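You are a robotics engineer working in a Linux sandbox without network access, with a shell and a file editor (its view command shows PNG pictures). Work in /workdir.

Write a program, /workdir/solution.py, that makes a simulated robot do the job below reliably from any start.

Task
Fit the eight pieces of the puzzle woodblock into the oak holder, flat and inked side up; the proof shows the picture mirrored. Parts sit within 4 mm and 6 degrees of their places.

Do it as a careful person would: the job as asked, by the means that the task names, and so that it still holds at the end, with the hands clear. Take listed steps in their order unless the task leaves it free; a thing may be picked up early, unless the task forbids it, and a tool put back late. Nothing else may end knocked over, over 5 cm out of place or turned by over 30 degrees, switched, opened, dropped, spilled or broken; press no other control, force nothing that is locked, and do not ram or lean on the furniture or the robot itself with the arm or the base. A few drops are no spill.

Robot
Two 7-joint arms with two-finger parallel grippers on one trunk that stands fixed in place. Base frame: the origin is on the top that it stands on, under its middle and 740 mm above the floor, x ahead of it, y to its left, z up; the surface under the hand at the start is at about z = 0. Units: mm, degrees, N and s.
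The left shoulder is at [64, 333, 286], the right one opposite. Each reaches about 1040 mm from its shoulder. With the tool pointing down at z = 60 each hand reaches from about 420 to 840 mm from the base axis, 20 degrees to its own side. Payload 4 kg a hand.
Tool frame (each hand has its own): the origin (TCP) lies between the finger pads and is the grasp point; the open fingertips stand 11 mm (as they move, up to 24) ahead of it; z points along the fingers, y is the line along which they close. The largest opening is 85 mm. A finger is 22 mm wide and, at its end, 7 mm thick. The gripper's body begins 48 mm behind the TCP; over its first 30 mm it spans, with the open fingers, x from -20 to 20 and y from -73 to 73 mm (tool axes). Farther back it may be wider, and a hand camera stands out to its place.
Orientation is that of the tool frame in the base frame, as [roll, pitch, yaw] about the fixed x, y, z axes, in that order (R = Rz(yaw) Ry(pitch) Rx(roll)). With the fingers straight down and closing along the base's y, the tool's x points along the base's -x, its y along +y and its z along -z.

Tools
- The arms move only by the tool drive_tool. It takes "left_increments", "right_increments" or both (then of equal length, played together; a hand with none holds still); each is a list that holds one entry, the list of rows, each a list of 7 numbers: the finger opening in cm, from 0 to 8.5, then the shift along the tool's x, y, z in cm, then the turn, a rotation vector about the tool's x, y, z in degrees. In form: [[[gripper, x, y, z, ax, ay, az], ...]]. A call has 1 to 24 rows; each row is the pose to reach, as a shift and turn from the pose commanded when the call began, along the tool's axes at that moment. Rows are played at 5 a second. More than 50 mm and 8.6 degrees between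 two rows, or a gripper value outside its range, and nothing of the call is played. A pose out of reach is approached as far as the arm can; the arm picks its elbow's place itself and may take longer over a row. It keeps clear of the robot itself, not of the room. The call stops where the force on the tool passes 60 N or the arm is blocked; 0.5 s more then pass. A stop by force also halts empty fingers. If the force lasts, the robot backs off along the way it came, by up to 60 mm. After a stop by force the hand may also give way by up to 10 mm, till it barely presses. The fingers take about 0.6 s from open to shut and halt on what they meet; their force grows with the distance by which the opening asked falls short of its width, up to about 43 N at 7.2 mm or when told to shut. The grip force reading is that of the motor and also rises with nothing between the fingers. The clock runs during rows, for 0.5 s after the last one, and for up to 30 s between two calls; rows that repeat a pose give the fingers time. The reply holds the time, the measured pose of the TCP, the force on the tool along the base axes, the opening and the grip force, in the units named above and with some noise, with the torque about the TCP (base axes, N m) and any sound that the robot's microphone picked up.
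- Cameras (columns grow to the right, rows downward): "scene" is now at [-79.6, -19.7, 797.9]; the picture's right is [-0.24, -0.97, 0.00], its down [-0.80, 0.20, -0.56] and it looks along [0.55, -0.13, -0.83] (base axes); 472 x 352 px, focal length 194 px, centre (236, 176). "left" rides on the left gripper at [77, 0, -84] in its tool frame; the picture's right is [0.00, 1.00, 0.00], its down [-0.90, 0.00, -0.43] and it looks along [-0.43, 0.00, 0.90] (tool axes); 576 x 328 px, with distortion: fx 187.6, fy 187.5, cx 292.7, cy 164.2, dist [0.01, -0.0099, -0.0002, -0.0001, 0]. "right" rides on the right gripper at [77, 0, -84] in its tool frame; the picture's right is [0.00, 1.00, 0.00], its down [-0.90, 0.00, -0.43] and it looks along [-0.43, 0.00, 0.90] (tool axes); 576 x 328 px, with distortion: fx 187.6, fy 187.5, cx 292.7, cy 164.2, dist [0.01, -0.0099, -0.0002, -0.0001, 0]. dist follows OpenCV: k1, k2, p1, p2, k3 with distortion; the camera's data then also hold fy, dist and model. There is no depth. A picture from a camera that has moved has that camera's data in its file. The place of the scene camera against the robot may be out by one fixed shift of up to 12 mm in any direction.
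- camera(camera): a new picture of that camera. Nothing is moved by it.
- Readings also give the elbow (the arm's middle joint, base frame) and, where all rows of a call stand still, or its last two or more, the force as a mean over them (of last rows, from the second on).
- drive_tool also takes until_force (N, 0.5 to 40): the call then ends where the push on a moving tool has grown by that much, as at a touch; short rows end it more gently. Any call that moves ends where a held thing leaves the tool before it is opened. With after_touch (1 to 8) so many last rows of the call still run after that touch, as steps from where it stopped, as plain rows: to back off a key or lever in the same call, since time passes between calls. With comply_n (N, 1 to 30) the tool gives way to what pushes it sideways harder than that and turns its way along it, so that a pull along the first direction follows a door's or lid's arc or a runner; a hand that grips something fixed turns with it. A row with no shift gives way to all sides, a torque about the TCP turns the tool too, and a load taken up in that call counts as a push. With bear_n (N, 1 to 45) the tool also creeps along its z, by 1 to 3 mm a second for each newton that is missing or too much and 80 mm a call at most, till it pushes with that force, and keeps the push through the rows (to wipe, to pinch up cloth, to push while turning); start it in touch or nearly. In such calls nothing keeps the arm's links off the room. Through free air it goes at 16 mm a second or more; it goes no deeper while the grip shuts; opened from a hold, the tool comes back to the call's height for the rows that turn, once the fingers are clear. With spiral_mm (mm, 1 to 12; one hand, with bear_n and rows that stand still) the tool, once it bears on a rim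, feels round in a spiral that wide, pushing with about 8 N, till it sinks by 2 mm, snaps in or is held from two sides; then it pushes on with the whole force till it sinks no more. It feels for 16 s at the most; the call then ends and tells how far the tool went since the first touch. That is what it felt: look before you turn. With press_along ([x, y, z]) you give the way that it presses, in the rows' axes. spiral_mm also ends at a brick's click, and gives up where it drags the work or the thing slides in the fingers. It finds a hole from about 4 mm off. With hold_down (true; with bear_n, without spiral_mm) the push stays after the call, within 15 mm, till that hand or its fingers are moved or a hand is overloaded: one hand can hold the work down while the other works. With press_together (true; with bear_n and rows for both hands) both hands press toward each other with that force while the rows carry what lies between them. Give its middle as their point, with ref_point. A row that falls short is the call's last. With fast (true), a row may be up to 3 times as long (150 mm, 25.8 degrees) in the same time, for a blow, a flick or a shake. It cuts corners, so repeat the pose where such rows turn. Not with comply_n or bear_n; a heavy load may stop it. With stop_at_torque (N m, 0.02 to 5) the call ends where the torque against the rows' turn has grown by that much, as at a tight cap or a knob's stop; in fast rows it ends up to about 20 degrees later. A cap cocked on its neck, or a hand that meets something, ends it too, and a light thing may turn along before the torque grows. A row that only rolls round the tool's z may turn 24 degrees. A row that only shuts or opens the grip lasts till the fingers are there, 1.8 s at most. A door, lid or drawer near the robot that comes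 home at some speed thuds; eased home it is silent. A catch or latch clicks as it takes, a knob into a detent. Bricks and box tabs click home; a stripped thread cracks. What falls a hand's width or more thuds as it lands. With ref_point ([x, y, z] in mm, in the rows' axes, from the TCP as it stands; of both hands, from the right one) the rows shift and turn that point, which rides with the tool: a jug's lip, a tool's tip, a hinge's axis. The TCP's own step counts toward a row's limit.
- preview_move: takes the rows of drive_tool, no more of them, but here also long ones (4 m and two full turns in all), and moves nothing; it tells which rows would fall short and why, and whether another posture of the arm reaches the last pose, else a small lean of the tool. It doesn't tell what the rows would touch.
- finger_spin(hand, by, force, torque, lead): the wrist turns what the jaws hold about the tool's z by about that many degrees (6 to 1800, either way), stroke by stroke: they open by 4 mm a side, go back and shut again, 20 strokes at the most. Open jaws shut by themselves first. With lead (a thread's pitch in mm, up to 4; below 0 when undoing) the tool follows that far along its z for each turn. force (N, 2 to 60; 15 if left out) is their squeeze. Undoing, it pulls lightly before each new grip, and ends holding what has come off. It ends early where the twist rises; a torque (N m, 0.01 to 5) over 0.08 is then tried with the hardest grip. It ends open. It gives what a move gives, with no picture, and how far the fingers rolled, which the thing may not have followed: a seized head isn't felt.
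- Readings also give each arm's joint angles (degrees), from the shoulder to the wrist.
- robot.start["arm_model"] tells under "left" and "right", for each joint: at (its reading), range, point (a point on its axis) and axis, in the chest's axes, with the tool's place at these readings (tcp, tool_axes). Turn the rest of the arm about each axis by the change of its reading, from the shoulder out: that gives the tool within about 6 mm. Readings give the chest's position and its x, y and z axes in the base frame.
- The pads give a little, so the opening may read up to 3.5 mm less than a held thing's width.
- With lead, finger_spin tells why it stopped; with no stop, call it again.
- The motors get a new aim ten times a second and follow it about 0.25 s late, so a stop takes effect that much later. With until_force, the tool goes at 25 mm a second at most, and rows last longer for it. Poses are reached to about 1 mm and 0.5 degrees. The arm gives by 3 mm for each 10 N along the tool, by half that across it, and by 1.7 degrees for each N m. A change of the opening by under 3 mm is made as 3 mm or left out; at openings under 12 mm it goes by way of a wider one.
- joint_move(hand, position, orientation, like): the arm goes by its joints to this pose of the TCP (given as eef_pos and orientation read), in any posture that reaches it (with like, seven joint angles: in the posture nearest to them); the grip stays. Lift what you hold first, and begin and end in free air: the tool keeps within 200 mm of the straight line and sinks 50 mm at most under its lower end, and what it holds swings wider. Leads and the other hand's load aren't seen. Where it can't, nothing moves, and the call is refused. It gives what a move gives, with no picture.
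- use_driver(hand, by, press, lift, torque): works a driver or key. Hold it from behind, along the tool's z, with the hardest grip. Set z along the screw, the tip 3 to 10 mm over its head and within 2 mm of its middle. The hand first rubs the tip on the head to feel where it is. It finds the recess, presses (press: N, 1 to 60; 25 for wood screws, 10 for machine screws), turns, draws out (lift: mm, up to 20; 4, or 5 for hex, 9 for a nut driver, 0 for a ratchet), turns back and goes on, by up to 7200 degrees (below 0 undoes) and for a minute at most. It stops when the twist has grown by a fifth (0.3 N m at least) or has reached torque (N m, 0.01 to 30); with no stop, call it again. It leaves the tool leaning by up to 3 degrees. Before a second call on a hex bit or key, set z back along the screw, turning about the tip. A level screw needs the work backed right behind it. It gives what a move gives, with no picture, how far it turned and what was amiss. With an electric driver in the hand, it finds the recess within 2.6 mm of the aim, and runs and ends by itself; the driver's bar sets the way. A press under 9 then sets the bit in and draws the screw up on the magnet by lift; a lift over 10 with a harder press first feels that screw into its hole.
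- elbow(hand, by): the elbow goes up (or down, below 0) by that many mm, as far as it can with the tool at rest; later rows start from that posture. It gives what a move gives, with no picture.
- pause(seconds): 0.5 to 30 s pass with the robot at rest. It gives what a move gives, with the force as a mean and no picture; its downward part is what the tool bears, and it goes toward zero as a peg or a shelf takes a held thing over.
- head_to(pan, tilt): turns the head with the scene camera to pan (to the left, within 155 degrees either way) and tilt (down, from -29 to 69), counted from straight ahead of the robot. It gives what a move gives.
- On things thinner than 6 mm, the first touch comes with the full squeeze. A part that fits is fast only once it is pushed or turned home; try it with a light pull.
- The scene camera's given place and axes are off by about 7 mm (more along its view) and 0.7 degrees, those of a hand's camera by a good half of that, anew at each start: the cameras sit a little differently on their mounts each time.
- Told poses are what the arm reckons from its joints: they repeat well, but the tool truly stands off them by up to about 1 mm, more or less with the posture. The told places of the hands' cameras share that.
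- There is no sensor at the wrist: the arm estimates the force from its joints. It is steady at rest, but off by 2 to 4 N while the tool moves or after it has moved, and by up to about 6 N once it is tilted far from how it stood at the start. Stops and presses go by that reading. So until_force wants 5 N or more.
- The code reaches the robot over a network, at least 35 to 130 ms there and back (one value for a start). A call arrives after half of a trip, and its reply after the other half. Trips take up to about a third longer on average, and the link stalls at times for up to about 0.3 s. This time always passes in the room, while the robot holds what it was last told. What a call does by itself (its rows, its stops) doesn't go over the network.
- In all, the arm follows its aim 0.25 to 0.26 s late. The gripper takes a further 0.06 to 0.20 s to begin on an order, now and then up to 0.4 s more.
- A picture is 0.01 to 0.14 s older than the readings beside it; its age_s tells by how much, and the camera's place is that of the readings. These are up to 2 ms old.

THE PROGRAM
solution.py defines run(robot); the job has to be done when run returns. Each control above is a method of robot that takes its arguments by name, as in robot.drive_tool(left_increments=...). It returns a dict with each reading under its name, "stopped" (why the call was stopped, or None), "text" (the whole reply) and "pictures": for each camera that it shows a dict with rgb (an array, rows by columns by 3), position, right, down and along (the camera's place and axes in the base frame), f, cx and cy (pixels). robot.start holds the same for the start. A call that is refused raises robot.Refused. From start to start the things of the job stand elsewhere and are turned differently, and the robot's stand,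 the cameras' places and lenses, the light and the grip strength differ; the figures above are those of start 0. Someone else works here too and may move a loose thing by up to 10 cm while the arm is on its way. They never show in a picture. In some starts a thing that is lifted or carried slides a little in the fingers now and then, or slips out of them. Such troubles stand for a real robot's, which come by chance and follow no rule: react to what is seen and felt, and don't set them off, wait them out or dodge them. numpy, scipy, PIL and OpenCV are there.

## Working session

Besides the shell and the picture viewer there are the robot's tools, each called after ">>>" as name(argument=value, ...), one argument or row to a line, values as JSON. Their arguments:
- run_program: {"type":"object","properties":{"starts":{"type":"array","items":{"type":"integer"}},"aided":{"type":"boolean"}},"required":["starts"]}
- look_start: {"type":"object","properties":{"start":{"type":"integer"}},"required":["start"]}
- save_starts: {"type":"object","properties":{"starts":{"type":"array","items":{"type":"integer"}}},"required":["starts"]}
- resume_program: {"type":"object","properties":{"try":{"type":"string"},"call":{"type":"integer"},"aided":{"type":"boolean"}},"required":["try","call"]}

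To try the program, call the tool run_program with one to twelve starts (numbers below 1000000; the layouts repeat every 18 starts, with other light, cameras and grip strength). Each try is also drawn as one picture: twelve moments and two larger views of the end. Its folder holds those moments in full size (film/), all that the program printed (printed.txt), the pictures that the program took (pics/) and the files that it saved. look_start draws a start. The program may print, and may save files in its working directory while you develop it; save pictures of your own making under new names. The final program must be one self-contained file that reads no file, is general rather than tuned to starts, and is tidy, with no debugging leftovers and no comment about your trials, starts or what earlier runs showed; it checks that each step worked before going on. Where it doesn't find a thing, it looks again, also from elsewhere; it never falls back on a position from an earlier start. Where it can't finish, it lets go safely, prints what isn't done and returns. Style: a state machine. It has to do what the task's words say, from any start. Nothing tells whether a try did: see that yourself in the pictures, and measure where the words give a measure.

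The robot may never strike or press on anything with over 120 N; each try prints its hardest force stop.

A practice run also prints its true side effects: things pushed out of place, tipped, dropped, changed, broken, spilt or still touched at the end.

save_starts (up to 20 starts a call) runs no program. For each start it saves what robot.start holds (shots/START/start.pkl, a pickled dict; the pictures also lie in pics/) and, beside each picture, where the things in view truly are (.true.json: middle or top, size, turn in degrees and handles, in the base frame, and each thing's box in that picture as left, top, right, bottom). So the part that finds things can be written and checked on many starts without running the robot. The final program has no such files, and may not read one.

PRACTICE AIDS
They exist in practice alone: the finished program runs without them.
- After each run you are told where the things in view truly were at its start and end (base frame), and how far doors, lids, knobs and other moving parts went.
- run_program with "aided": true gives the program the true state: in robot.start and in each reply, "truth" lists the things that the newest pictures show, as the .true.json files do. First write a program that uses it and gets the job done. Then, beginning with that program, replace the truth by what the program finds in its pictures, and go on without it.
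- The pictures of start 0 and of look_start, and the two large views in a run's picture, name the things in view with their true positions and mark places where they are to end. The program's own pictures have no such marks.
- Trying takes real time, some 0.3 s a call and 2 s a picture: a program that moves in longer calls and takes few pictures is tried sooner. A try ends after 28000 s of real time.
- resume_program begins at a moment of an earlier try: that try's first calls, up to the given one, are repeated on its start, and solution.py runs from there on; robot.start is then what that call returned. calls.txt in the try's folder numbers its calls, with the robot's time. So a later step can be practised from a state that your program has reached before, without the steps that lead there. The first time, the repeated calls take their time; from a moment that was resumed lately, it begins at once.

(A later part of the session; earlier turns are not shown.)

```bash
cd /workdir && ls && wc -l src/*.py && cat build.sh && cat src/00_head.py src/10_geometry.py
```

```text
assemble.py
assembly0.pkl
assembly1.pkl
assembly2.pkl
build.sh
calls.py
colours.py
core.py
dev.py
export.py
gaps.py
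holder.py
joints.py
lg.sh
lib0.py
load8.py
pics
regul.py
replay.py
resume.py
runs
shapes.pkl
shapes.py
shapes2.py
sheet.py
shots
show.py
slips.py
snap.py
solution.py
src
start0
sub.py
t1.py
t2.py
t3.py
t4.py
t5.py
t6.py
t_bias.py
t_draw.py
t_plan.py
t_scene.py
truths.py
v
vis0.py
   43 src/00_head.py
   38 src/05_outlines.py
  164 src/10_geometry.py
  264 src/20_vision.py
   71 src/30_scene.py
  194 src/40_arm.py
  222 src/50_plan.py
  162 src/60_track.py
  101 src/65_tumbled.py
  553 src/70_job.py
   94 src/90_dev.py
 1906 total
cd /workdir; cat src/00_head.py src/05_outlines.py src/[1-8]*.py > core.py; cat core.py src/90_dev.py > dev.py
if [ "$1" = clean ]; then cp core.py solution.py; else cp dev.py solution.py; fi
"""Fits the eight pieces of the puzzle woodblock into the oak holder.

The head camera finds the holder, the work board, the proof and, roughly, the pieces. The hand
cameras fit the known outlines to the edges in their pictures, which gives each piece's pose on
the board, in the fingers and in the holder. Pieces go in where they have the most room. The shut
fingertips then press on each, feel that it lies flat and slide it outward against its neighbours,
so that the last one has all the slack to itself.
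"""

import contextlib
import itertools
import math
from collections import namedtuple
from enum import Enum, auto

import cv2
import numpy as np
from scipy import ndimage, optimize
from scipy.spatial.transform import Rotation

# Heights above the table and sizes, in mm.
BOARD_Z, FLOOR_Z, RIM_Z, THICKNESS = 9.0, 14.0, 23.0, 18.0
SEATED_Z = FLOOR_Z + THICKNESS
HOLDER_SIZE, OPENING_SIZE = (216, 166), (181, 131)
MATCH_STEP = 2.5
EDGE_SWELL = 0.5

# Hue at a saturation of 0.7, its spread, its rise with the saturation; the least saturation under a
# sheen and without one, the most saturation, the least brightness.
COLOURS = {
    "yellow": (52, 10, 0, 0.42, 0.45, 1.01, 0.3),
    "orange": (19.7, 6.8, 16, 0.42, 0.55, 1.01, 0.35),
    "red": (4, 11, 25, 0.26, 0.47, 1.01, 0.2),
    "pink": (344, 16, 0, 0.15, 0.2, 0.47, 0.35),
    "purple": (270, 22, 0, 0.18, 0.25, 1.01, 0.15),
    "blue": (225, 14, 0, 0.3, 0.38, 1.01, 0.15),
    "teal": (181, 15, 0, 0.22, 0.35, 1.01, 0.12),
    "green": (122, 25, 0, 0.18, 0.25, 1.01, 0.12),
    "oak": (33, 6, 0, 0.46, 0.46, 0.85, 0.25),
    "bare": (31, 6.5, 0, 0.4, 0.4, 0.75, 0.15),
    "wood": (33, 14, 0, 0.15, 0.15, 0.46, 0.3),
}



# ---------------------------------------------------------------- geometry

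def rigid(shift=(0, 0, 0), turn=(0, 0, 0)):
    """A 4x4 pose from a shift (mm) and a rotation vector (degrees)."""
    pose = np.eye(4)
    pose[:3, :3] = cv2.Rodrigues(np.radians(np.array(turn, float)))[0]
    pose[:3, 3] = shift
    return pose


def level(x, y, z, yaw):
    return rigid((x, y, z), (0, 0, yaw))


def inverse(pose):
    return np.linalg.inv(pose)


def carry_points(pose, points):
    return np.asarray(points, float) @ pose[:3, :3].T + pose[:3, 3]


def turn_of(matrix):
    return Rotation.from_matrix(matrix[:3, :3]).as_rotvec(degrees=True)


def yaw_of(pose):
    return math.degrees(math.atan2(pose[1, 0] - pose[0, 1], pose[0, 0] + pose[1, 1]))


def tilt_of(pose):
    return math.degrees(math.acos(min(1.0, pose[2, 2])))


def levelled(pose, height=None):
    return level(pose[0, 3], pose[1, 3], pose[2, 3] if height is None else height, yaw_of(pose))


def raised(pose, by):
    return rigid((0, 0, by)) @ pose


def wrap(angle):
    return (angle + 180) % 360 - 180


def solid(points, z=0.0):
    return np.column_stack([points, np.full(len(points), z)])


def rectangle(width, height):
    return np.array([(-1, -1), (1, -1), (1, 1), (-1, 1)]) * (width / 2, height / 2)


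def resample(polygon, step):
    ring = np.vstack([polygon, polygon[:1]])
    along = np.r_[0, np.cumsum(np.linalg.norm(np.diff(ring, axis=0), axis=1))]
    at = np.linspace(0, along[-1], int(along[-1] / step), endpoint=False)
    return np.column_stack([np.interp(at, along, ring[:, 0]), np.interp(at, along, ring[:, 1])])


class Shape:
    """A flat-topped thing. Its frame lies in the middle of its top face, with z up."""

    GRID, REACH = 0.25, 125

    def __init__(self, colour, outline, thickness, hole=None):
        moments = cv2.moments(np.float32(outline))
        self.colour, self.thickness, self.hollow = colour, thickness, hole is not None
        self.home = np.array([moments["m10"], moments["m01"]]) / moments["m00"]
        self.outline = np.array(outline, float) - self.home
        self.radius = np.linalg.norm(self.outline, axis=1).max()
        rings = [(self.outline, thickness)]
        if self.hollow:
            rings.append((hole[::-1] - self.home, RIM_Z - FLOOR_Z))

        points, normals, walls, smooth = [], [], [], []
        for ring, wall in rings:
            samples = resample(ring, 2.5 if self.hollow else 1.5)
            before, after = samples - np.roll(samples, 1, 0), np.roll(samples, -1, 0) - samples
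            tangent = (before + after) / np.linalg.norm(before + after, axis=1)[:, None]
            points.append(samples)
            normals.append(np.column_stack([tangent[:, 1], -tangent[:, 0]]))
            walls.append(np.full(len(samples), float(wall)))
            smooth.append((np.roll(tangent, 1, 0) * np.roll(tangent, -1, 0)).sum(1) > 0.9)
        self.points, self.normals = solid(np.vstack(points)), solid(np.vstack(normals))
        self.walls, self.smooth = np.concatenate(walls), np.concatenate(smooth)

        size = int(2 * self.REACH / self.GRID) + 1
        filled = np.zeros((size, size), np.uint8)
        cv2.fillPoly(filled, [np.int32(np.round((ring + self.REACH) / self.GRID * 16)) for ring, _ in rings],
                     255, cv2.LINE_8, 4)
        outside = cv2.distanceTransform(255 - filled, cv2.DIST_L2, cv2.DIST_MASK_PRECISE)
        within = cv2.distanceTransform(filled, cv2.DIST_L2, cv2.DIST_MASK_PRECISE)
        self.field = (outside - np.maximum(within - 1, 0)) * self.GRID
        self.area = np.count_nonzero(filled) * self.GRID ** 2
        grid = np.mgrid[-110:110:4, -110:110:4].reshape(2, -1).T
        self.interior = solid(grid[self.distance(grid) < -4])
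        self.stencils = None

    def distance(self, points):
        """Signed distance of points (own frame, seen from above) from the outline; negative inside."""
        flat = np.asarray(points, float)[..., :2]
        near = np.clip(flat, -self.REACH, self.REACH)
        cells = (near + self.REACH) / self.GRID
        found = ndimage.map_coordinates(self.field, [cells[..., 1], cells[..., 0]], order=1, mode="nearest")
        return found + np.linalg.norm(flat - near, axis=-1)

    def extent(self, bearing):
        """How far the outline reaches from the middle toward a bearing."""
        return float((self.outline @ level(0, 0, 0, bearing)[:2, 0]).max())

    def templates(self):
        """(yaw, stencil) pairs: positive on the shape, negative in a band round it."""
        if self.stencils is None:
            half = math.ceil((self.radius + 8) / MATCH_STEP)
            axis = np.arange(-half, half + 1) * MATCH_STEP
            grid = solid(np.stack(np.meshgrid(axis, axis), -1).reshape(-1, 2))
            self.stencils = []
            for yaw in range(0, 180 if self.hollow else 360, 5 if self.hollow else 10):
                distance = self.distance(carry_points(level(0, 0, 0, -yaw), grid)).reshape(len(axis), -1)
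                on, off = distance < 0, (distance > 0) & (distance < 8)
                self.stencils.append((yaw, np.float32(on / on.sum() - off / off.sum()) / 2))
        return self.stencils


class Body:
    """A shape at a pose in the base frame."""

    def __init__(self, shape, pose):
        self.shape, self.pose = shape, pose

    @property
    def place(self):
        return self.pose[:3, 3]

    def distance(self, points):
        return self.shape.distance(carry_points(inverse(self.pose), points))

    def top_at(self, points):
        """Height of the top face's plane over or under these points."""
        normal = self.pose[:3, 2]
        return self.place[2] - (np.asarray(points)[..., :2] - self.place[:2]) @ normal[:2] / normal[2]

    def rim(self):
        return carry_points(self.pose, self.shape.points)

    def foot(self):
        return carry_points(self.pose, self.shape.points - (0, 0, self.shape.thickness))

    def lowest(self):
        return float(min(self.rim()[:, 2].min(), self.foot()[:, 2].min()))

    def slices(self):
        """The outline at several depths; together they cover the body in a picture."""
        return [carry_points(self.pose, solid(self.shape.outline, -depth))
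                for depth in np.linspace(0, self.shape.thickness, 7)]


def tip_ahead(opening):
    """How far the fingertips stand ahead of the TCP at this opening."""
    return float(np.interp(opening, (0, 25, 35, 45, 55, 65, 75, 85), (24, 23.9, 23.1, 21.8, 19.9, 17.5, 14.6, 11)))
```

```bash
cd /workdir && cat src/20_vision.py src/30_scene.py
```

```text
# ------------------------------------------------------------------ vision

class Lens:
    """What is learnt about one camera: its colour cast and how it sits on its mount."""

    def __init__(self, rgb):
        pixels = cv2.resize(rgb, None, fx=0.25, fy=0.25, interpolation=cv2.INTER_AREA).reshape(-1, 3) + 1.0
        pixels = pixels[(pixels.min(1) > 50) & (pixels.max(1) < 250)]
        tints, cast = np.log(pixels[:, [0, 2]] / pixels[:, 1:2]), np.zeros(2)
        for width in (0.12, 0.08, 0.05, 0.04, 0.04):
            weight = np.exp(-((tints - cast) ** 2).sum(1) / (2 * width ** 2))
            cast = weight @ tints / (weight.sum() + 1e-9)
        self.white = np.float32(np.exp([cast[0], 0, cast[1]]))
        self.pose = np.eye(4)
        self.calibrated = False


class View:
    """One picture with its camera. `pose` is this picture's own small deviation from the told place."""

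    def __init__(self, picture, lens, tool=None, opening=85.0):
        self.lens, self.tool, self.opening, self.pose = lens, tool, opening, np.eye(4)
        self.rgb = np.float32(picture["rgb"]) / lens.white
        self.hsv = cv2.cvtColor(cv2.GaussianBlur(self.rgb, (0, 0), 0.6) / 255, cv2.COLOR_RGB2HSV)
        self.told = rigid(picture["position"])
        axes = np.column_stack([picture["right"], picture["down"], picture["along"]])
        self.told[:3, :3] = Rotation.from_matrix(axes).as_matrix()
        self.focal = np.array([picture["f"], picture.get("fy", picture["f"])], float)
        self.centre = np.array([picture["cx"], picture["cy"]], float)
        self.warp = np.array(picture.get("dist", np.zeros(5)), float)
        self.masks = {}

    def camera(self):
        return self.told @ self.lens.pose @ self.pose

    def bend(self, flat):
        k1, k2, p1, p2, k3 = self.warp
        x, y = flat[..., 0], flat[..., 1]
        r2 = x * x + y * y
        gain = 1 + r2 * (k1 + r2 * (k2 + r2 * k3))
        return np.stack([x * gain + 2 * p1 * x * y + p2 * (r2 + 2 * x * x),
                         y * gain + p1 * (r2 + 2 * y * y) + 2 * p2 * x * y], -1)

    def project(self, points):
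        """Pixels of points in the base frame; what lies far out of view lands outside the picture."""
        local = carry_points(inverse(self.camera()), points)
        flat = local[..., :2] / np.maximum(local[..., 2:], 1e-3)
        spread = np.maximum(np.linalg.norm(flat, axis=-1, keepdims=True) / 2, 1)
        return self.bend(flat / spread) * self.focal + self.centre

    def ground(self, pixel, height):
        """Where a pixel's ray meets a level plane, or None."""
        bent = (np.array(pixel, float) - self.centre) / self.focal
        flat = bent.copy()
        for _ in range(4):
            flat += bent - self.bend(flat)
        camera = self.camera()
        ray = camera[:3, :3] @ (*flat, 1)
        return camera[:3, 3] + ray * (height - camera[2, 3]) / ray[2] if ray[2] < -0.1 else None

    def mask(self, colour, sheen=True):
        """1 where the colour shows; with sheen, also where a highlight has paled it."""
        if (colour, sheen) not in self.masks:
            hue, spread, rise, palest, dullest, purest, darkest = COLOURS[colour]
            h, s, v = np.moveaxis(self.hsv, -1, 0)
            self.masks[colour, sheen] = np.float32((np.abs(wrap(h - hue - rise * (s - 0.7))) < spread) & (v > darkest)
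                                                   & (s > (palest if sheen else dullest)) & (s < purest))
        return self.masks[colour, sheen]

    def paint(self, image, polygons, value):
        for polygon in polygons:
            cv2.fillPoly(image, [np.int32(np.round(self.project(polygon)))], value)

    def clear(self, covers=()):
        """1 where the picture shows neither the gripper nor one of the covering bodies."""
        hidden = np.zeros(self.rgb.shape[:2], np.uint8)
        shapes = [polygon for body in covers for polygon in body.slices()]
        if self.tool is not None:
            half, tip = self.opening / 2, tip_ahead(self.opening)
            inner = 0.73 * half
            finger = np.array([(half, tip - 2), (half + 7, tip - 2), (half + 7, tip - 11), (half + 12, tip - 11),
                               (half + 12, tip - 37), (half + 31, tip - 42), (half + 35, tip - 50), (85, -70),
                               (0, -70), (0, -48), (min(inner, 22), -48), (inner, tip - 53), (inner, tip - 25)])
            for side in (1, -1):
                shapes.append(carry_points(self.tool, np.column_stack(
                    [np.full(len(finger), 11), side * finger[:, 0], finger[:, 1]])))
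        self.paint(hidden, shapes, 1)
        margin = 7 if self.lens.calibrated else 21
        return np.float32(1 - cv2.dilate(hidden, cv2.getStructuringElement(cv2.MORPH_ELLIPSE, (margin, margin))))

    def evidence(self, colour):
        """+1 where this colour shows, -1 where another does, 0 where the gripper is in the way."""
        return (2 * self.mask(colour) - 1) * self.clear()

    def overhead(self, image, middle, half, height, step):
        """An image of this view, redrawn on a level square: rows along y, columns along x."""
        axis = np.arange(-math.ceil(half / step), math.ceil(half / step) + 1) * step
        x, y = np.meshgrid(middle[0] + axis, middle[1] + axis)
        return sample(image, self.project(np.stack([x, y, np.full_like(x, height)], -1)))


def sample(image, pixels):
    """Bilinear samples at an array (rows, columns, 2) of pixels; 0 outside the image."""
    return cv2.remap(image, np.float32(pixels), None, cv2.INTER_LINEAR, borderValue=0)


class Edges:
    """Where a body's outline truly runs in a view, measured across the outline as it is now posed.

    With a reach (px) the edge is the step in the colour mask; without, it is taken from the
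    blend of the colours on its two sides, to a fraction of a pixel.
    """

    def __init__(self, view, body, clear, reach=0):
        self.view, self.body, shape = view, body, body.shape
        pixels = view.project(body.rim())
        tangents = np.cross((0, 0, 1), shape.normals)
        along = view.project(carry_points(body.pose, shape.points + 0.2 * tangents)) - pixels
        spacing = np.linalg.norm(along, axis=1) + 1e-9
        across = np.column_stack([-along[:, 1], along[:, 0]]) / spacing[:, None]
        feet = view.project(carry_points(body.pose, shape.points - np.outer(shape.walls, (0, 0, 1))))
        wall = ((feet - pixels) * across).sum(1)

        def profile(image, offsets):
            return sample(image, pixels[:, None] + offsets[None, :, None] * across[:, None])

        visible = profile(clear, np.array([-3.0, 0, 3])).min(1) > 0.99
        if reach:
            offsets = np.arange(-reach - 3.0, reach + 3.1, 0.5)
            step = ndimage.correlate1d(profile(view.mask(shape.colour), offsets), [1] * 6 + [0] + [-1] * 6, axis=1) / 6
            step = (step * (1 - 0.3 * np.abs(offsets) / reach) * (profile(clear, offsets) > 0.99))[:, 6:-6]
            shift, weight = offsets[6:-6][step.argmax(1)], np.float32(step.max(1) > 0.4)
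            weight = weight * np.where(shape.hollow & (wall > 2), 0.3, 1)
            self.usable = visible
        else:
            colours = profile(view.rgb, np.arange(-2.75, 2.8, 0.5))
            inner, outer = colours[:, :2].mean(1), colours[:, -2:].mean(1)
            shade = outer / (np.linalg.norm(outer, axis=1, keepdims=True) + 1e-6)
            axis = inner - outer - (0.7 if shape.hollow else 0.88) * ((inner - outer) * shade).sum(1, keepdims=True) * shade
            axis /= np.linalg.norm(axis, axis=1, keepdims=True) + 1e-6
            contrast = ((inner - outer) * axis).sum(1) + 1e-6
            share = ((colours - outer[:, None]) * axis[:, None]).sum(2) / contrast[:, None]
            shift = np.clip(share[:, 2:-2], -0.15, 1.15).sum(1) * 0.5 - 2
            ragged = np.abs(np.diff(np.clip(share, -0.1, 1.1), axis=1)).sum(1) - 1
            coloured = profile(view.mask(shape.colour), np.array([-3.0, -2.0])).mean(1) > 0.5
            self.usable = visible & shape.smooth
            weight = (coloured & (ragged < 0.9)) * np.clip((contrast - 8) / 25, 0, 1)
            weight = weight * np.where((wall > 0.3) & (wall < 3.5), 0.3, 1)
        self.across, self.found = across, pixels + shift[:, None] * across
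        self.shift, self.weight = shift, weight * self.usable * np.sqrt(np.minimum(spacing * 4, 1))

    def support(self):
        """Share of the outline in view that an edge in the picture bears out."""
        found = self.shift[self.weight > 0.02]
        swell = np.clip(np.median(found), -EDGE_SWELL, EDGE_SWELL) if len(found) else 0
        return float(np.exp(-((found - swell) / 0.9) ** 2).sum() / max(self.usable.sum(), 20))

    def equations(self):
        """Misfits (px) with their derivatives by the body's pose and by the camera's."""
        rim, camera = self.body.rim(), self.view.camera()
        misfit = ((self.view.project(rim) - self.found) * self.across).sum(1)
        local = carry_points(inverse(camera), rim)
        depth = np.maximum(local[:, 2:], 1)
        slope = np.column_stack([self.across, -(self.across * local[:, :2] / depth).sum(1)])
        slope *= self.view.focal[0] / depth
        pull = slope @ camera[:3, :3].T
        return (misfit, np.hstack([pull, np.radians(np.cross(rim - self.body.place, pull))]),
                -np.hstack([slope, np.radians(np.cross(local, slope))]))


def adjust(pairs, doubts, reaches, covers=(), riders=()):
    """Fits poses to the pictures by their edges; returns the last Edges of each pair.

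    pairs: (view, body) to measure. doubts: for each body, lens or view that may change, the standard
    deviations of its present pose (3 shifts, 3 turns). reaches: the search widths of the rounds.
    riders: bodies that go along with the first one in doubts.
    Each outline may seem a little swollen or shrunk all round, as bright and dark things do.
    """
    slot = {item: slice(6 * i, 6 * i + 6) for i, item in enumerate(doubts)}
    stiffness = 1 / np.concatenate([np.array(doubt, float) for doubt in doubts.values()]) ** 2
    moved, carrier = np.zeros(len(stiffness)), next(iter(doubts))
    clear = [view.clear([c for c in covers if c is not body and c.place[2] > body.place[2] + 4])
             for view, body in pairs]
    for reach in reaches:
        measured = [Edges(view, body, free, reach) for (view, body), free in zip(pairs, clear)]
        noise = 0.5 + 0.4 * reach
        for _ in range(3):
            normal, gradient = np.diag(stiffness), stiffness * moved
            for edges in measured:
                misfit, by_body, by_camera = edges.equations()
                jacobian = np.zeros((len(misfit), len(moved)))
                for item, part in ((edges.body, by_body), (edges.view, by_camera), (edges.view.lens, by_camera)):
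                    if item in slot:
                        jacobian[:, slot[item]] = part
                if edges.body in riders:
                    lever = np.radians(np.cross(edges.body.place - carrier.place, by_body[:, :3]))
                    jacobian[:, :6] = np.hstack([by_body[:, :3], by_body[:, 3:] + lever])
                weight = (edges.weight / noise) ** 2 / (1 + (misfit / (0.7 * noise)) ** 2)
                swell, total = weight @ jacobian, weight.sum() + 1 / EDGE_SWELL ** 2
                normal += jacobian.T @ (jacobian * weight[:, None]) - np.outer(swell, swell) / total
                gradient += jacobian.T @ (misfit * weight) - swell * (misfit @ weight) / total
            change = -np.linalg.solve(normal, gradient)
            moved += change
            for item, part in slot.items():
                shift, turn = change[part][:3], change[part][3:]
                if isinstance(item, Body):
                    motion = rigid(item.place + shift, turn) @ rigid(-item.place)
                    for body in (item, *riders) if item is carrier else (item,):
                        body.pose = motion @ body.pose
                else:
                    item.pose = item.pose @ rigid(shift, turn)
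    return [Edges(view, body, free) for (view, body), free in zip(pairs, clear)]


def matches(view, shape, middle, half, height, count):
    """The best (score, pose) of a level shape within a square, with clearly different yaws."""
    image = view.overhead(view.evidence(shape.colour), middle, half + shape.radius + 12, height, MATCH_STEP)
    found = []
    for yaw, stencil in shape.templates():
        scores = cv2.matchTemplate(image, stencil, cv2.TM_CCORR)
        _, score, _, cell = cv2.minMaxLoc(scores)
        shift = (np.array(cell) - (len(scores) - 1) / 2) * MATCH_STEP
        found.append((score, yaw, level(*(middle[:2] + shift), height, yaw)))
    best = []
    for score, yaw, pose in sorted(found, key=lambda entry: -entry[0]):
        if score > 0.25 and all(abs(wrap(yaw - yaw_of(other))) > 25 for _, other in best):
            best.append((score, pose))
    return [entry for entry in best[:count] if entry[0] > best[0][0] - 0.2]


def merit_of(edges, covers=()):
    """How well the picture bears out a body's outline and colour, from 0 to 1."""
    view, body, shape = edges.view, edges.body, edges.body.shape
    inside = view.project(carry_points(body.pose, shape.interior))[None]
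    shown = sample(view.clear([c for c in covers if c.place[2] > body.place[2] + 4]), inside) > 0.99
    filled = (sample(view.mask(shape.colour), inside) * shown).sum() / max(shown.sum(), 1)
    seen = edges.usable.sum() / shape.smooth.sum()
    return edges.support() * min(1.0, filled / 0.75) * min(1.0, seen / (0.2 if shape.hollow else 0.4))


def best_fit(view, shape, guesses, doubt, reaches):
    """Fits the shape from each guessed pose; returns (merit, body) of the best."""
    best = (0.0, None)
    for guess in guesses:
        body = Body(shape, guess)
        merit = merit_of(*adjust([(view, body)], {body: doubt}, reaches))
        if merit > best[0]:
            best = (merit, body)
    return best


def blobs(view, mask, shape):
    """Places of the mask's patches that are about as large as a piece."""
    count, _, stats, middles = cv2.connectedComponentsWithStats(np.uint8(mask))
    places = []
    for i in range(1, count):
        corners = [view.ground(middles[i] + step, BOARD_Z + THICKNESS) for step in ((0, 0), (1, 0), (0, 1))]
        if stats[i, cv2.CC_STAT_AREA] >= 12 and all(corner is not None for corner in corners):
            pixel = np.linalg.norm(np.cross(corners[1] - corners[0], corners[2] - corners[0]))
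            if 0.2 < stats[i, cv2.CC_STAT_AREA] * pixel / shape.area < 3:
                places.append(corners[0])
    return places


# ------------------------------------------------------------ the workplace

PIECES = {colour: Shape(colour, np.array([pair.split(",") for pair in text.split()], float) / 10, THICKNESS)
          for colour, text in OUTLINES.items()}
HOLDER = Shape("oak", rectangle(*HOLDER_SIZE), RIM_Z - BOARD_Z, rectangle(*OPENING_SIZE))


class Proof:
    """The card that shows the picture mirrored and enlarged. It leans back along its y."""

    SCALE, LEAN, MIDDLE_Z, HALF_WIDTH, HEIGHT, DEPTH = 1.46, math.radians(30), 140, 160, 240, 110

    def __init__(self, pose):
        self.pose = pose

    @classmethod
    def on_card(cls, points):
        x, y = np.asarray(points, float).T
        return np.column_stack([x, y * math.sin(cls.LEAN), cls.MIDDLE_Z + y * math.cos(cls.LEAN)])

    @classmethod
    def find(cls, view, near):
        """Searches for the place where the card's colours fit the picture; None if they fit nowhere."""
        middle, yaw, score = near[:2], 0, 0
        for half, step, turns, count in ((450, 25, range(0, 360, 20), 4), (30, 5, range(-15, 16, 5), 16)):
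            axis = np.arange(-half, half + 1, step)
            places = solid(middle + np.stack(np.meshgrid(axis, axis), -1).reshape(-1, 2))
            scores = np.zeros((len(turns), len(places)))
            for (i, turn), (colour, shape) in itertools.product(enumerate(turns), PIECES.items()):
                spots = shape.interior[np.linspace(0, len(shape.interior) - 1, count).astype(int), :2] + shape.home
                spots = carry_points(level(0, 0, 0, yaw + turn), cls.on_card(spots * (-cls.SCALE, cls.SCALE)))
                scores[i] += sample(view.mask(colour, False), view.project(places[:, None] + spots)).mean(1) / len(PIECES)
            i, j = np.unravel_index(scores.argmax(), scores.shape)
            middle, yaw, score = places[j, :2], yaw + turns[i], scores[i, j]
        return cls(level(*middle, 0, yaw)) if score > 0.4 else None

    def corners(self):
        return carry_points(self.pose, self.on_card(rectangle(2 * self.HALF_WIDTH, 2 * self.DEPTH)))

    def distance(self, points):
        """How far points stay outside the card and its stand."""
        x, y, z = np.moveaxis(carry_points(inverse(self.pose), points), -1, 0)
        before = (z - self.MIDDLE_Z) * math.sin(self.LEAN) - y * math.cos(self.LEAN)
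        return np.max([before, np.abs(x) - self.HALF_WIDTH, z - self.HEIGHT, y - self.DEPTH], axis=0)


class Board:
    """The work board: a rectangle of bare wood round the holder."""

    def __init__(self, view, holder):
        step, half = 5, 600
        wood = view.overhead(view.mask("wood"), holder.place, half, BOARD_Z, step)
        wood = cv2.morphologyEx(np.uint8(wood > 0.5), cv2.MORPH_OPEN, np.ones((5, 5), np.uint8))
        cv2.circle(wood, (half // step, half // step), int(HOLDER.radius / step), 1, -1)
        labels = cv2.connectedComponents(wood)[1]
        cells = np.argwhere(labels == labels[half // step, half // step])[:, ::-1]
        points = cells * step - half
        points = points[np.linalg.norm(points, axis=1) > HOLDER.radius + step] + holder.place[:2]
        local = np.vstack([carry_points(inverse(holder.pose), solid(points))[:, :2], HOLDER.outline])
        low, high = np.percentile(local, (0.3, 99.7), axis=0)
        self.pose, self.half = levelled(holder.pose @ rigid((*(low + high) / 2, 0)), BOARD_Z), (high - low) / 2

    def distance(self, points):
        """How far points lie beyond the board's edge, seen from above; negative on it."""
        return (np.abs(carry_points(inverse(self.pose), points)[..., :2]) - self.half).max(-1)

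    def grid(self, step, margin):
        x, y = (np.linspace(-half, half, 1 + round(2 * half / step)) for half in np.maximum(self.half - margin, 0))
        return carry_points(self.pose, solid(np.stack(np.meshgrid(x, y), -1).reshape(-1, 2)))
```

```bash
cd /workdir && cat src/40_arm.py src/50_plan.py
```

```text
# ---------------------------------------------------------------- the arms

DOWN = rigid(turn=(180, 0, 0))
PARK_Z, PARK_BEARINGS = 350, {"left": 35, "right": -25}
Posture = namedtuple("Posture", "span bend twist elbow_out elbow_z")


class Setback(Exception):
    """A step did not work out."""


def backed(tool, by):
    return tool @ rigid((0, 0, -by))


def hand_spheres(opening):
    """Spheres (x, y, z, radius) in the tool frame that cover the two fingers, gripper, camera and wrist."""
    half, tip = opening / 2 + 4, tip_ahead(opening)
    pairs = [(x, side * y, z, radius) for x, y, z, radius in (
        (0, half, tip - 11, 11), (0, 55, -62, 22), (85, 25, -95, 27)) for side in (1, -1)]
    return np.array(pairs + [(0, 0, -100, 42), (0, 0, -170, 46), (0, 0, -240, 46), (0, 0, -310, 50)])


class Arm:
    """One arm. `aim` is its commanded pose, `pose` the measured one."""

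    UPPER, FORE, WRIST = 420.8, 314.4, 310.0
    NEAREST, FARTHEST, MOST_TWIST, BENDS = 250, 722, 160, (8, 112)

    def __init__(self, robot, name):
        self.robot, self.name = robot, name
        model = robot.start["arm_model"][name]
        self.shoulder = np.add(robot.start["chest position"], (*model["point"][0][:2], model["point"][1][2]))
        self.sense = np.sign(model["axis"][0][2])
        self.lens = Lens(robot.start["pictures"][name]["rgb"])
        self.note(robot.start)
        self.aim, self.grip, self.parked_elbow = self.pose.copy(), 85.0, self.elbow

    def note(self, reply):
        self.pose = rigid(reply[f"{self.name}_eef_pos"])
        self.pose[:3, :3] = Rotation.from_euler("xyz", reply[f"{self.name}_orientation"], degrees=True).as_matrix()
        self.opening = reply[f"{self.name}_opening"]
        joints = reply[f"{self.name}_joint angles"]
        self.twist, self.crooked = self.sense * joints[6], joints[1] < 0 or abs(joints[2]) > 70
        self.elbow = np.array(reply[f"{self.name}_elbow"], float)

    def look(self):
        return View(self.robot.camera(camera=self.name)["pictures"][self.name], self.lens, self.pose, self.opening)

    def polar(self, point):
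        x, y = point[:2] - self.shoulder[:2]
        return math.hypot(x, y), math.degrees(math.atan2(y, x))

    def upright(self, radius, bearing, height, twist):
        """The pose with the fingers down; with no twist the camera points away from the shoulder."""
        return level(*self.shoulder[:2], height, bearing) @ level(radius, 0, 0, twist) @ DOWN

    def posture(self, tool):
        """The arm's posture at a pose, with the elbow raised."""
        wrist = tool[:3, 3] - self.WRIST * tool[:3, 2] - self.shoulder
        span, out = np.linalg.norm(wrist), math.hypot(*wrist[:2])
        corner = (span ** 2 + self.FORE ** 2 - self.UPPER ** 2) / (2 * span * self.FORE)
        pitch = math.atan2(wrist[2], out) - math.acos(min(1.0, max(-1.0, corner)))
        x, y, z = np.array([*(wrist[:2] / out * math.cos(pitch)), math.sin(pitch)]) @ tool[:3, :3]
        return Posture(span, math.degrees(math.atan2(math.hypot(x, y), z)), math.degrees(math.atan2(y, x)),
                       out - self.FORE * math.cos(pitch), self.shoulder[2] + wrist[2] - self.FORE * math.sin(pitch))

    def slack(self, tool):
        """How far a pose lies within the arm's limits, in mm or degrees; negative beyond them."""
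        span, bend, twist, elbow_out, _ = self.posture(tool)
        return min(span - self.NEAREST, (self.FARTHEST - span) / 3, self.MOST_TWIST - abs(twist),
                   2 * (bend - self.BENDS[0]), self.BENDS[1] - bend, (elbow_out - 15) / 2)

    def nearest(self, height):
        """The least radius for an upright hand so high; nearer, the upper arm would tip over backward."""
        drop = self.shoulder[2] + self.UPPER - self.WRIST - height
        return 55 + math.sqrt(max(0.0, self.FORE ** 2 - drop ** 2))

    def within_reach(self, tool):
        """The pose, shifted toward the shoulder or away from it till it is in easy reach."""
        wrist = tool[:3, 3] - self.WRIST * tool[:3, 2] - self.shoulder
        out = math.hypot(*wrist[:2])
        wanted = np.clip(out, max(self.NEAREST + 20, self.nearest(tool[2, 3])),
                         math.sqrt((self.FARTHEST - 20) ** 2 - wrist[2] ** 2))
        return rigid((*(wrist[:2] * (wanted / out - 1)), 0)) @ tool

    def path(self, stops, step):
        """Row poses from the aim through the stops: straight, but round the shoulder and the wrist's stop."""
        def describe(tool, twist):
            radius, bearing = self.polar(tool[:3, 3])
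            heading = yaw_of(tool @ DOWN)
            lean = turn_of(DOWN @ level(0, 0, 0, -heading) @ tool)
            return np.array([radius, bearing, tool[2, 3], twist + wrap(heading - bearing - twist), *lean])

        def between(a, b, t):
            _, bearing, height, twist, *lean = a + t * (b - a)
            sweep = math.radians(abs(b[1] - a[1])) + 1e-6
            chord = a[0] * b[0] * math.sin(sweep) / (a[0] * math.sin(t * sweep) + b[0] * math.sin((1 - t) * sweep))
            short = np.interp(t, (0, 1), [max(0, self.nearest(end[2]) - end[0]) for end in (a, b)])
            radius = max(chord, min(a[0], b[0], 300), self.nearest(height) - short)
            return self.upright(radius, bearing, height, twist) @ rigid(turn=lean)

        marks = [describe(self.aim, self.twist)] + [describe(stop, self.posture(stop).twist) for stop in stops]
        poses, times = [], np.linspace(0, 1, 25)
        for a, b in zip(marks, marks[1:]):
            dense = [between(a, b, t) for t in times]
            steps = [inverse(p) @ q for p, q in zip(dense, dense[1:])]
            effort = np.cumsum([0] + [max(np.linalg.norm(s[:3, 3]) / step, np.linalg.norm(turn_of(s)) / 7.5, 1e-6)
                                      for s in steps])
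            rows = np.linspace(0, effort[-1], math.ceil(effort[-1]) + 1)[1:]
            poses += [between(a, b, t) for t in np.interp(rows, effort, times)]
        return poses

    def drive(self, poses, **options):
        """Plays the poses as rows; returns why the arm stopped early, or None."""
        for first in range(0, len(poses), 23):
            part = poses[first:first + 23]
            rows = [[float(value) for value in (self.grip / 10, *shift[:3, 3] / 10, *turn_of(shift))]
                    for shift in inverse(self.aim) @ np.array(part)]
            reply = self.robot.drive_tool(**{f"{self.name}_increments": [rows]}, **options)
            self.note(reply)
            if reply["stopped"]:
                self.aim = self.pose.copy()
                return reply["stopped"]
            self.aim = part[-1]
        return None

    def miss(self, goal):
        """How far the hand is off a pose: the greater of the shift in mm and the turn in units of 0.6 degrees."""
        off = inverse(goal) @ self.pose
        return max(np.linalg.norm(off[:3, 3]), np.linalg.norm(turn_of(off)) / 0.6)

    def follow(self, poses):
        """Plays the poses and checks that the hand has come to rest at the last; a small miss is made good."""
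        goal = poses[-1]
        stopped = self.drive(poses + [goal])
        if not stopped and self.miss(goal) > 2.5:
            stopped = self.drive([goal] * 3)
        if not stopped and 2.5 < self.miss(goal) < 15:
            self.aim = self.pose.copy()
            stopped = self.drive(self.line(goal, 10) + [goal] * 2)
        if stopped or self.miss(goal) > 5:
            self.aim = self.pose.copy()
            raise Setback(stopped or f"the {self.name} arm fell short")

    def line(self, goal, step):
        shift = inverse(self.aim) @ goal
        count = max(1, math.ceil(max(np.linalg.norm(shift[:3, 3]) / step, np.linalg.norm(turn_of(shift)) / 5)))
        return [self.aim @ rigid(shift[:3, 3] * t, turn_of(shift) * t) for t in np.arange(1, count + 1) / count]

    def move(self, goal, step=15):
        self.follow(self.line(goal, step))

    def feel(self, goal, force, step=4):
        """Moves in a line till something is touched; returns how many mm were left to go."""
        start = self.aim
        if not self.drive(self.line(goal, step), until_force=force):
            return 0.0
        way = goal[:3, 3] - start[:3, 3]
        left = float((goal[:3, 3] - self.pose[:3, 3]) @ way / (way @ way))
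        stop = rigid(-left * way) @ goal
        if self.miss(stop) < 2.5:
            self.aim = stop
        return left * float(np.linalg.norm(way))

    def set_grip(self, opening):
        self.grip = min(85.0, opening)
        self.drive([self.aim])

    def raise_elbow(self):
        sag = self.posture(self.aim).elbow_z - self.elbow[2]
        if sag > 20:
            self.note(self.robot.elbow(hand=self.name, by=float(sag)))

    def beside_upper_arm(self, points):
        """How far points stay off the upper arm as it stands when parked."""
        bone = self.parked_elbow - self.shoulder
        along = np.clip((points - self.shoulder) @ bone / (bone @ bone), 0, 1)
        return np.linalg.norm(points - self.shoulder - along[:, None] * bone, axis=1) - 45

    def park_pose(self):
        return self.upright(400, PARK_BEARINGS[self.name], PARK_Z, 0)

    def straighten(self):
        """Brings the joints of the parked arm to their plainest posture."""
        goal, bearing = self.park_pose(), PARK_BEARINGS[self.name]
        with contextlib.suppress(self.robot.Refused):
            reply = self.robot.joint_move(hand=self.name, position=goal[:3, 3].tolist(), orientation=[180, 0, bearing],
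                                          like=[float(self.sense * bearing), 12, 0, 85, 0, 83, 0])
            self.note(reply)
            self.aim = self.pose.copy() if reply["stopped"] else goal
        self.parked_elbow = self.elbow


# ---------------------------------------------------------------- planning

# The order of fitting. For each piece: the way it is slid home, how deep the fingertips take it,
# and its grips as (offset from its middle along the pads, turn of the pads), the best first.
FITTING = {
    "red": ((-1, -1), 7.5, ((-20, 0), (-10, 0))),
    "blue": ((1, -1), 7.5, ((22, 0), (-19, 0))),
    "pink": ((1, 1), 7.5, ((22, 0), (-13, 0))),
    "yellow": ((-1, 1), 7.5, ((-9, 0), (23, 0))),
    "orange": ((0, 0.4), 6.5, ((0, 90), (0, 19), (0, -37), (0, 78), (0, 102))),
    "green": ((-0.7, 1), 6.5, ((-4, 0), (-12, 0))),
    "purple": ((0.7, 1), 6.5, ((9, 0), (18, 0))),
    "teal": ((0, 0), 6.0, ((-2, 0), (48, 0), (-39, 0))),
}
PAD_HALF, FINGER_ROOM = 11, 9
STANDOFF, CARRY_Z, HOVER_Z, LOOK_RISE = 45, 44, 35, 60


class Grasp:
    """A way to hold a piece. `tool` is the tool's pose in the piece's frame.

    `tips` is the frame midway between the fingertips, with z toward the hand. `hinge` is how the
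    piece is tipped, against lying flat, when it is laid down.
    """

    def __init__(self, tips, width, lean, roll, rank, hinge=None):
        self.width, self.lean, self.roll, self.opening = width, lean, roll, width + 2 * FINGER_ROOM
        self.hinge, self.exit = (np.eye(4), 14) if hinge is None else (hinge, 75)
        tips = tips @ rigid((0, 0, -abs(lean) / 20 - abs(roll) / 6))
        self.tool = backed(tips @ DOWN @ rigid(turn=(roll, lean, 0)), tip_ahead(width))
        camera_beyond = inverse(self.tool)[0, 3] < -5
        self.cost = 1.5 * rank + 0.1 * abs(lean) + 0.6 * abs(roll) + camera_beyond

    def spheres(self):
        """The hand as spheres in the tool frame; the fingers' ends, from shut to open, are given as points."""
        ends = [(half + thick, tip_ahead(2 * half) - up) for half in (self.width / 2, self.opening / 2)
                for thick, up in ((0, 0), (3.5, 0), (7, 0), (12, 11), (12, 25))]
        fingers = [(x, side * y, z, 0) for x in (-11, -4, 4, 11) for side in (1, -1) for y, z in ends]
        return np.vstack([fingers, hand_spheres(self.opening)[2:]])


def pinch(shape, offset, turn, depth):
    """For a grip across a piece's edges: the frame midway between the pads, and the width."""
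    frame = level(0, 0, 0, turn)
    local = carry_points(inverse(frame), shape.points)
    across = local[np.abs(local[:, 0] - offset) < PAD_HALF, 1]
    return frame @ level(offset, (across.min() + across.max()) / 2, -depth, 0), float(np.ptp(across))


GRASPS = {colour: [Grasp(tips @ level(0, 0, 0, flip), width, lean, roll, rank)
                   for rank, (tips, width) in enumerate(pinch(PIECES[colour], *grip, depth) for grip in grips)
                   for flip in (0, 180) for lean in (0, -10, 10, -20, 20, -30, 30) for roll in (0, -6, 6, -12, 12)]
          for colour, (_, depth, grips) in FITTING.items()}


def home_of(shape):
    """A piece's seated pose in the holder's frame."""
    return level(*shape.home, SEATED_Z - RIM_Z, 0)


class Pocket:
    """The room left for one piece in the holder; poses are (x, y, yaw) in the holder's frame."""

    def __init__(self, shape, holder, neighbours):
        self.shape, self.home = shape, np.array([*shape.home, 0.0])
        self.neighbours = [Body(body.shape, inverse(holder.pose) @ body.pose) for body in neighbours]
        self.lever = np.array([1, 1, math.radians(shape.radius)])

    def gaps(self, pose):
        """For each point of the outline, its gap to the holder's walls and to the nearest neighbour."""
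        points = carry_points(level(pose[0], pose[1], 0, pose[2]), self.shape.points)
        walls = (np.array(OPENING_SIZE) / 2 - np.abs(points[:, :2])).min(1)
        return walls, np.min([body.distance(points) for body in self.neighbours] + [np.full(len(points), 50)], 0)

    def clearance(self, pose):
        return float(np.min(self.gaps(pose)))

    def entry(self):
        """The pose near its place at which the piece has the most room all round."""
        def misfits(x):
            crowding = np.exp(np.minimum(3 - np.concatenate(self.gaps(self.home + x - 1)), 6))
            return np.r_[crowding, (x - 1) * self.lever * (0.6, 0.6, 2)]
        guesses = 1 + solid(np.mgrid[-4:5:2, -12:7:2].reshape(2, -1).T)
        guess = min(guesses, key=lambda x: (misfits(x) ** 2).sum())
        return self.home + optimize.least_squares(misfits, guess, diff_step=0.05).x - 1

    def crowding(self):
        """The colours of the neighbours that leave the piece little room at its place, the worst first."""
        points = carry_points(level(*self.home[:2], 0, 0), self.shape.points)
        gaps = {body.shape.colour: body.distance(points).min() for body in self.neighbours}
        return sorted((colour for colour in gaps if gaps[colour] < 1), key=gaps.get)


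class Workplace:
    """What is known of the things on the table, and where the hands may go."""

    def __init__(self, arms, holder, proof, board):
        self.arms, self.holder, self.proof, self.board = arms, holder, proof, board
        self.loose, self.fitted, self.hints = {}, {}, {colour: [] for colour in PIECES}

    def beyond_holder(self, points):
        return (np.abs(carry_points(inverse(self.holder.pose), points)[..., :2]) - np.array(HOLDER_SIZE) / 2).max(-1)

    def on_holder(self, body):
        return self.beyond_holder(body.rim()).min() < -8

    def room(self, tool, opening, load=None):
        """Least spare distance of the hand and its load from the proof, the robot and the ground off the board."""
        spheres = hand_spheres(opening)
        if load is not None:
            spheres = np.vstack([spheres, np.column_stack([load, np.zeros(len(load))])])
        points = carry_points(tool, spheres[:, :3])
        posts = [(arm.shoulder[:2], 58) for arm in self.arms] + [((15, 0), 68)]
        gaps = [self.proof.distance(points) - 15, np.maximum(190 - self.board.distance(points), points[:, 2] - 230)]
        gaps += [np.linalg.norm(points[:, :2] - middle, axis=1) - radius for middle, radius in posts]
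        gaps += [arm.beside_upper_arm(points) for arm in self.arms]
        return float((np.min(gaps, axis=0) - spheres[:, 3]).min())

    def ease(self, arm, tools, opening):
        """The least margin of reach and room over these poses; negative where one can't be taken."""
        slack = min(arm.slack(tool) for tool in tools)
        return slack if slack < 0 else min(slack, *(self.room(tool, opening) for tool in tools))

    def hand_gap(self, body, grasp, tool):
        """Least gap of the hand from the ground, the holder and the other pieces; negative where it would hit."""
        spheres = grasp.spheres()
        points, radii = carry_points(tool, spheres[:, :3]), spheres[:, 3]
        lowest = points[:, 2] - radii
        gaps = [np.maximum(other.distance(points) - radii - 2, 4 * (lowest - other.top_at(points)))
                for other in (self.holder, *self.fitted.values(), *self.loose.values())
                if other.shape is not body.shape]
        return float(min(np.min(gaps), 4 * (lowest - np.where(radii > 0, BOARD_Z + 5, 2)).min()))

    def picking_ease(self, arm, body, grasp):
        tool = body.pose @ grasp.tool
        ease = self.ease(arm, [tool, backed(tool, STANDOFF), raised(tool, CARRY_Z)], grasp.opening)
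        return ease if ease < 0 else min(ease, 4 * self.hand_gap(body, grasp, tool))

    def fitting_ease(self, arm, shape, grasp):
        if grasp.roll or abs(grasp.lean) > 20:
            return -1.0
        tool = self.holder.pose @ home_of(shape) @ grasp.tool
        return self.ease(arm, [tool, raised(tool, STANDOFF)], grasp.width) - 5

    def free_spots(self, arm, held, grasp, in_hand):
        """Yields (piece as it would lie, tool's pose) for the places on the board where it can be laid down."""
        def effort(spot):
            return (np.linalg.norm(spot[:2, 3] - held.place[:2]) + abs(wrap(yaw_of(spot) - yaw_of(held.pose)))
                    + np.linalg.norm(spot[:2, 3] - self.holder.place[:2]) / 2)

        others = [body for body in self.loose.values() if body.shape is not held.shape]
        unseen = [(place, PIECES[colour].radius + 25) for colour, places in self.hints.items()
                  for place in places if colour != held.shape.colour]
        for spot in sorted((level(*place[:2], BOARD_Z + THICKNESS, yaw_of(held.pose) + turn)
                            for place in self.board.grid(25, 35) for turn in range(-180, 180, 30)), key=effort):
            body, tool = Body(held.shape, spot), spot @ grasp.hinge @ inverse(in_hand)
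            rim, stages = body.rim(), [tool, backed(tool, max(STANDOFF, grasp.exit)), raised(tool, CARRY_Z)]
            if (self.board.distance(rim).max() < -15 and self.beyond_holder(rim).min() > 15
                    and self.ease(arm, stages, grasp.opening) > 8
                    and all(other.distance(rim).min() > 15 for other in others)
                    and all(body.distance([place])[0] > room for place, room in unseen)
                    and self.hand_gap(body, grasp, tool) > 2):
                yield body, tool

    def pocket(self, shape):
        return Pocket(shape, self.holder, [body for body in (*self.fitted.values(), *self.loose.values())
                                           if body.shape is not shape and self.on_holder(body)])

    def in_holder(self, body):
        """A body's (x, y, yaw) in the holder's frame."""
        offset = inverse(self.holder.pose) @ body.pose
        return np.array([*offset[:2, 3], yaw_of(offset)])

    def pressing_pose(self, arm, point):
        """(cost, pose) of the best way for the shut fingertips to touch a point from above, or None."""
        options = []
        for turn in range(0, 360, 30):
            tool = backed(level(*point, yaw_of(self.holder.pose) + turn) @ DOWN, tip_ahead(0))
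            ease = self.ease(arm, [tool, raised(tool, LOOK_RISE)], 85)
            if ease > 5:
                options.append((abs(arm.posture(tool).twist - arm.twist) / 45 + 0.2 * max(0, 25 - ease), tool))
        return min(options, key=lambda option: option[0], default=None)

    def route(self, arm, goal, load=None):
        """Row poses of a free way to the goal: straight, else by way of the board's middle, else high."""
        def inward(tool):
            local = carry_points(inverse(self.board.pose), tool[:3, 3])
            return arm.within_reach(rigid(self.board.pose[:3, :3] @ (0, -20 - local[1], 0)) @ tool)

        def high(tool):
            return arm.within_reach(raised(tool, max(0, PARK_Z - tool[2, 3])))

        def passable(tool):
            return (arm.NEAREST - 4 < arm.posture(tool).span < arm.FARTHEST + 6
                    and self.room(tool, arm.grip or arm.opening, load) >= least_room
                    and (load is None or carry_points(tool, load)[:, 2].min() >= least_height))

        least_room = min(0, self.room(arm.aim, arm.grip or arm.opening, load) - 1)
        least_height = 0 if load is None else min(SEATED_Z + 4, carry_points(arm.aim, load)[:, 2].min() - 1)
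        for stops in ([], [inward(arm.aim)], [inward(goal)], [inward(arm.aim), inward(goal)],
                      [raised(arm.aim, 40), raised(goal, 40)],
                      [high(goal)], [high(arm.aim)], [high(arm.aim), high(goal)],
                      [inward(arm.aim), high(inward(arm.aim)), high(inward(goal)), inward(goal)]):
            poses = arm.path(stops + [goal], 40 if load is None else 28)
            if all(map(passable, poses)):
                return poses
        raise Setback(f"the {arm.name} arm has no free way")

    def vantage(self, arm, point, height, twist):
        """(cost, pose) of the best pose from which the hand's camera sees a point, or None."""
        radius, bearing = arm.polar(point)
        options = []
        for turn, shift in itertools.product(range(-135, 136, 15), range(-180, 181, 20)):
            tool = arm.upright(radius + shift, bearing, point[2] + height, turn)
            x, y, _ = carry_points(inverse(tool), point)
            ahead, aside = (x - 77) / (height + 84), y / (height + 84)
            if radius + shift > 100 and -1.1 < ahead < 0.1 and abs(aside) < 0.9:
                options.append((abs(turn - twist) / 45 + ((ahead + 0.3) / 0.25) ** 2 + (aside / 0.4) ** 2, tool))
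        return next((option for option in sorted(options, key=lambda option: option[0])
                     if self.ease(arm, [option[1]], 85) > 12), None)
```

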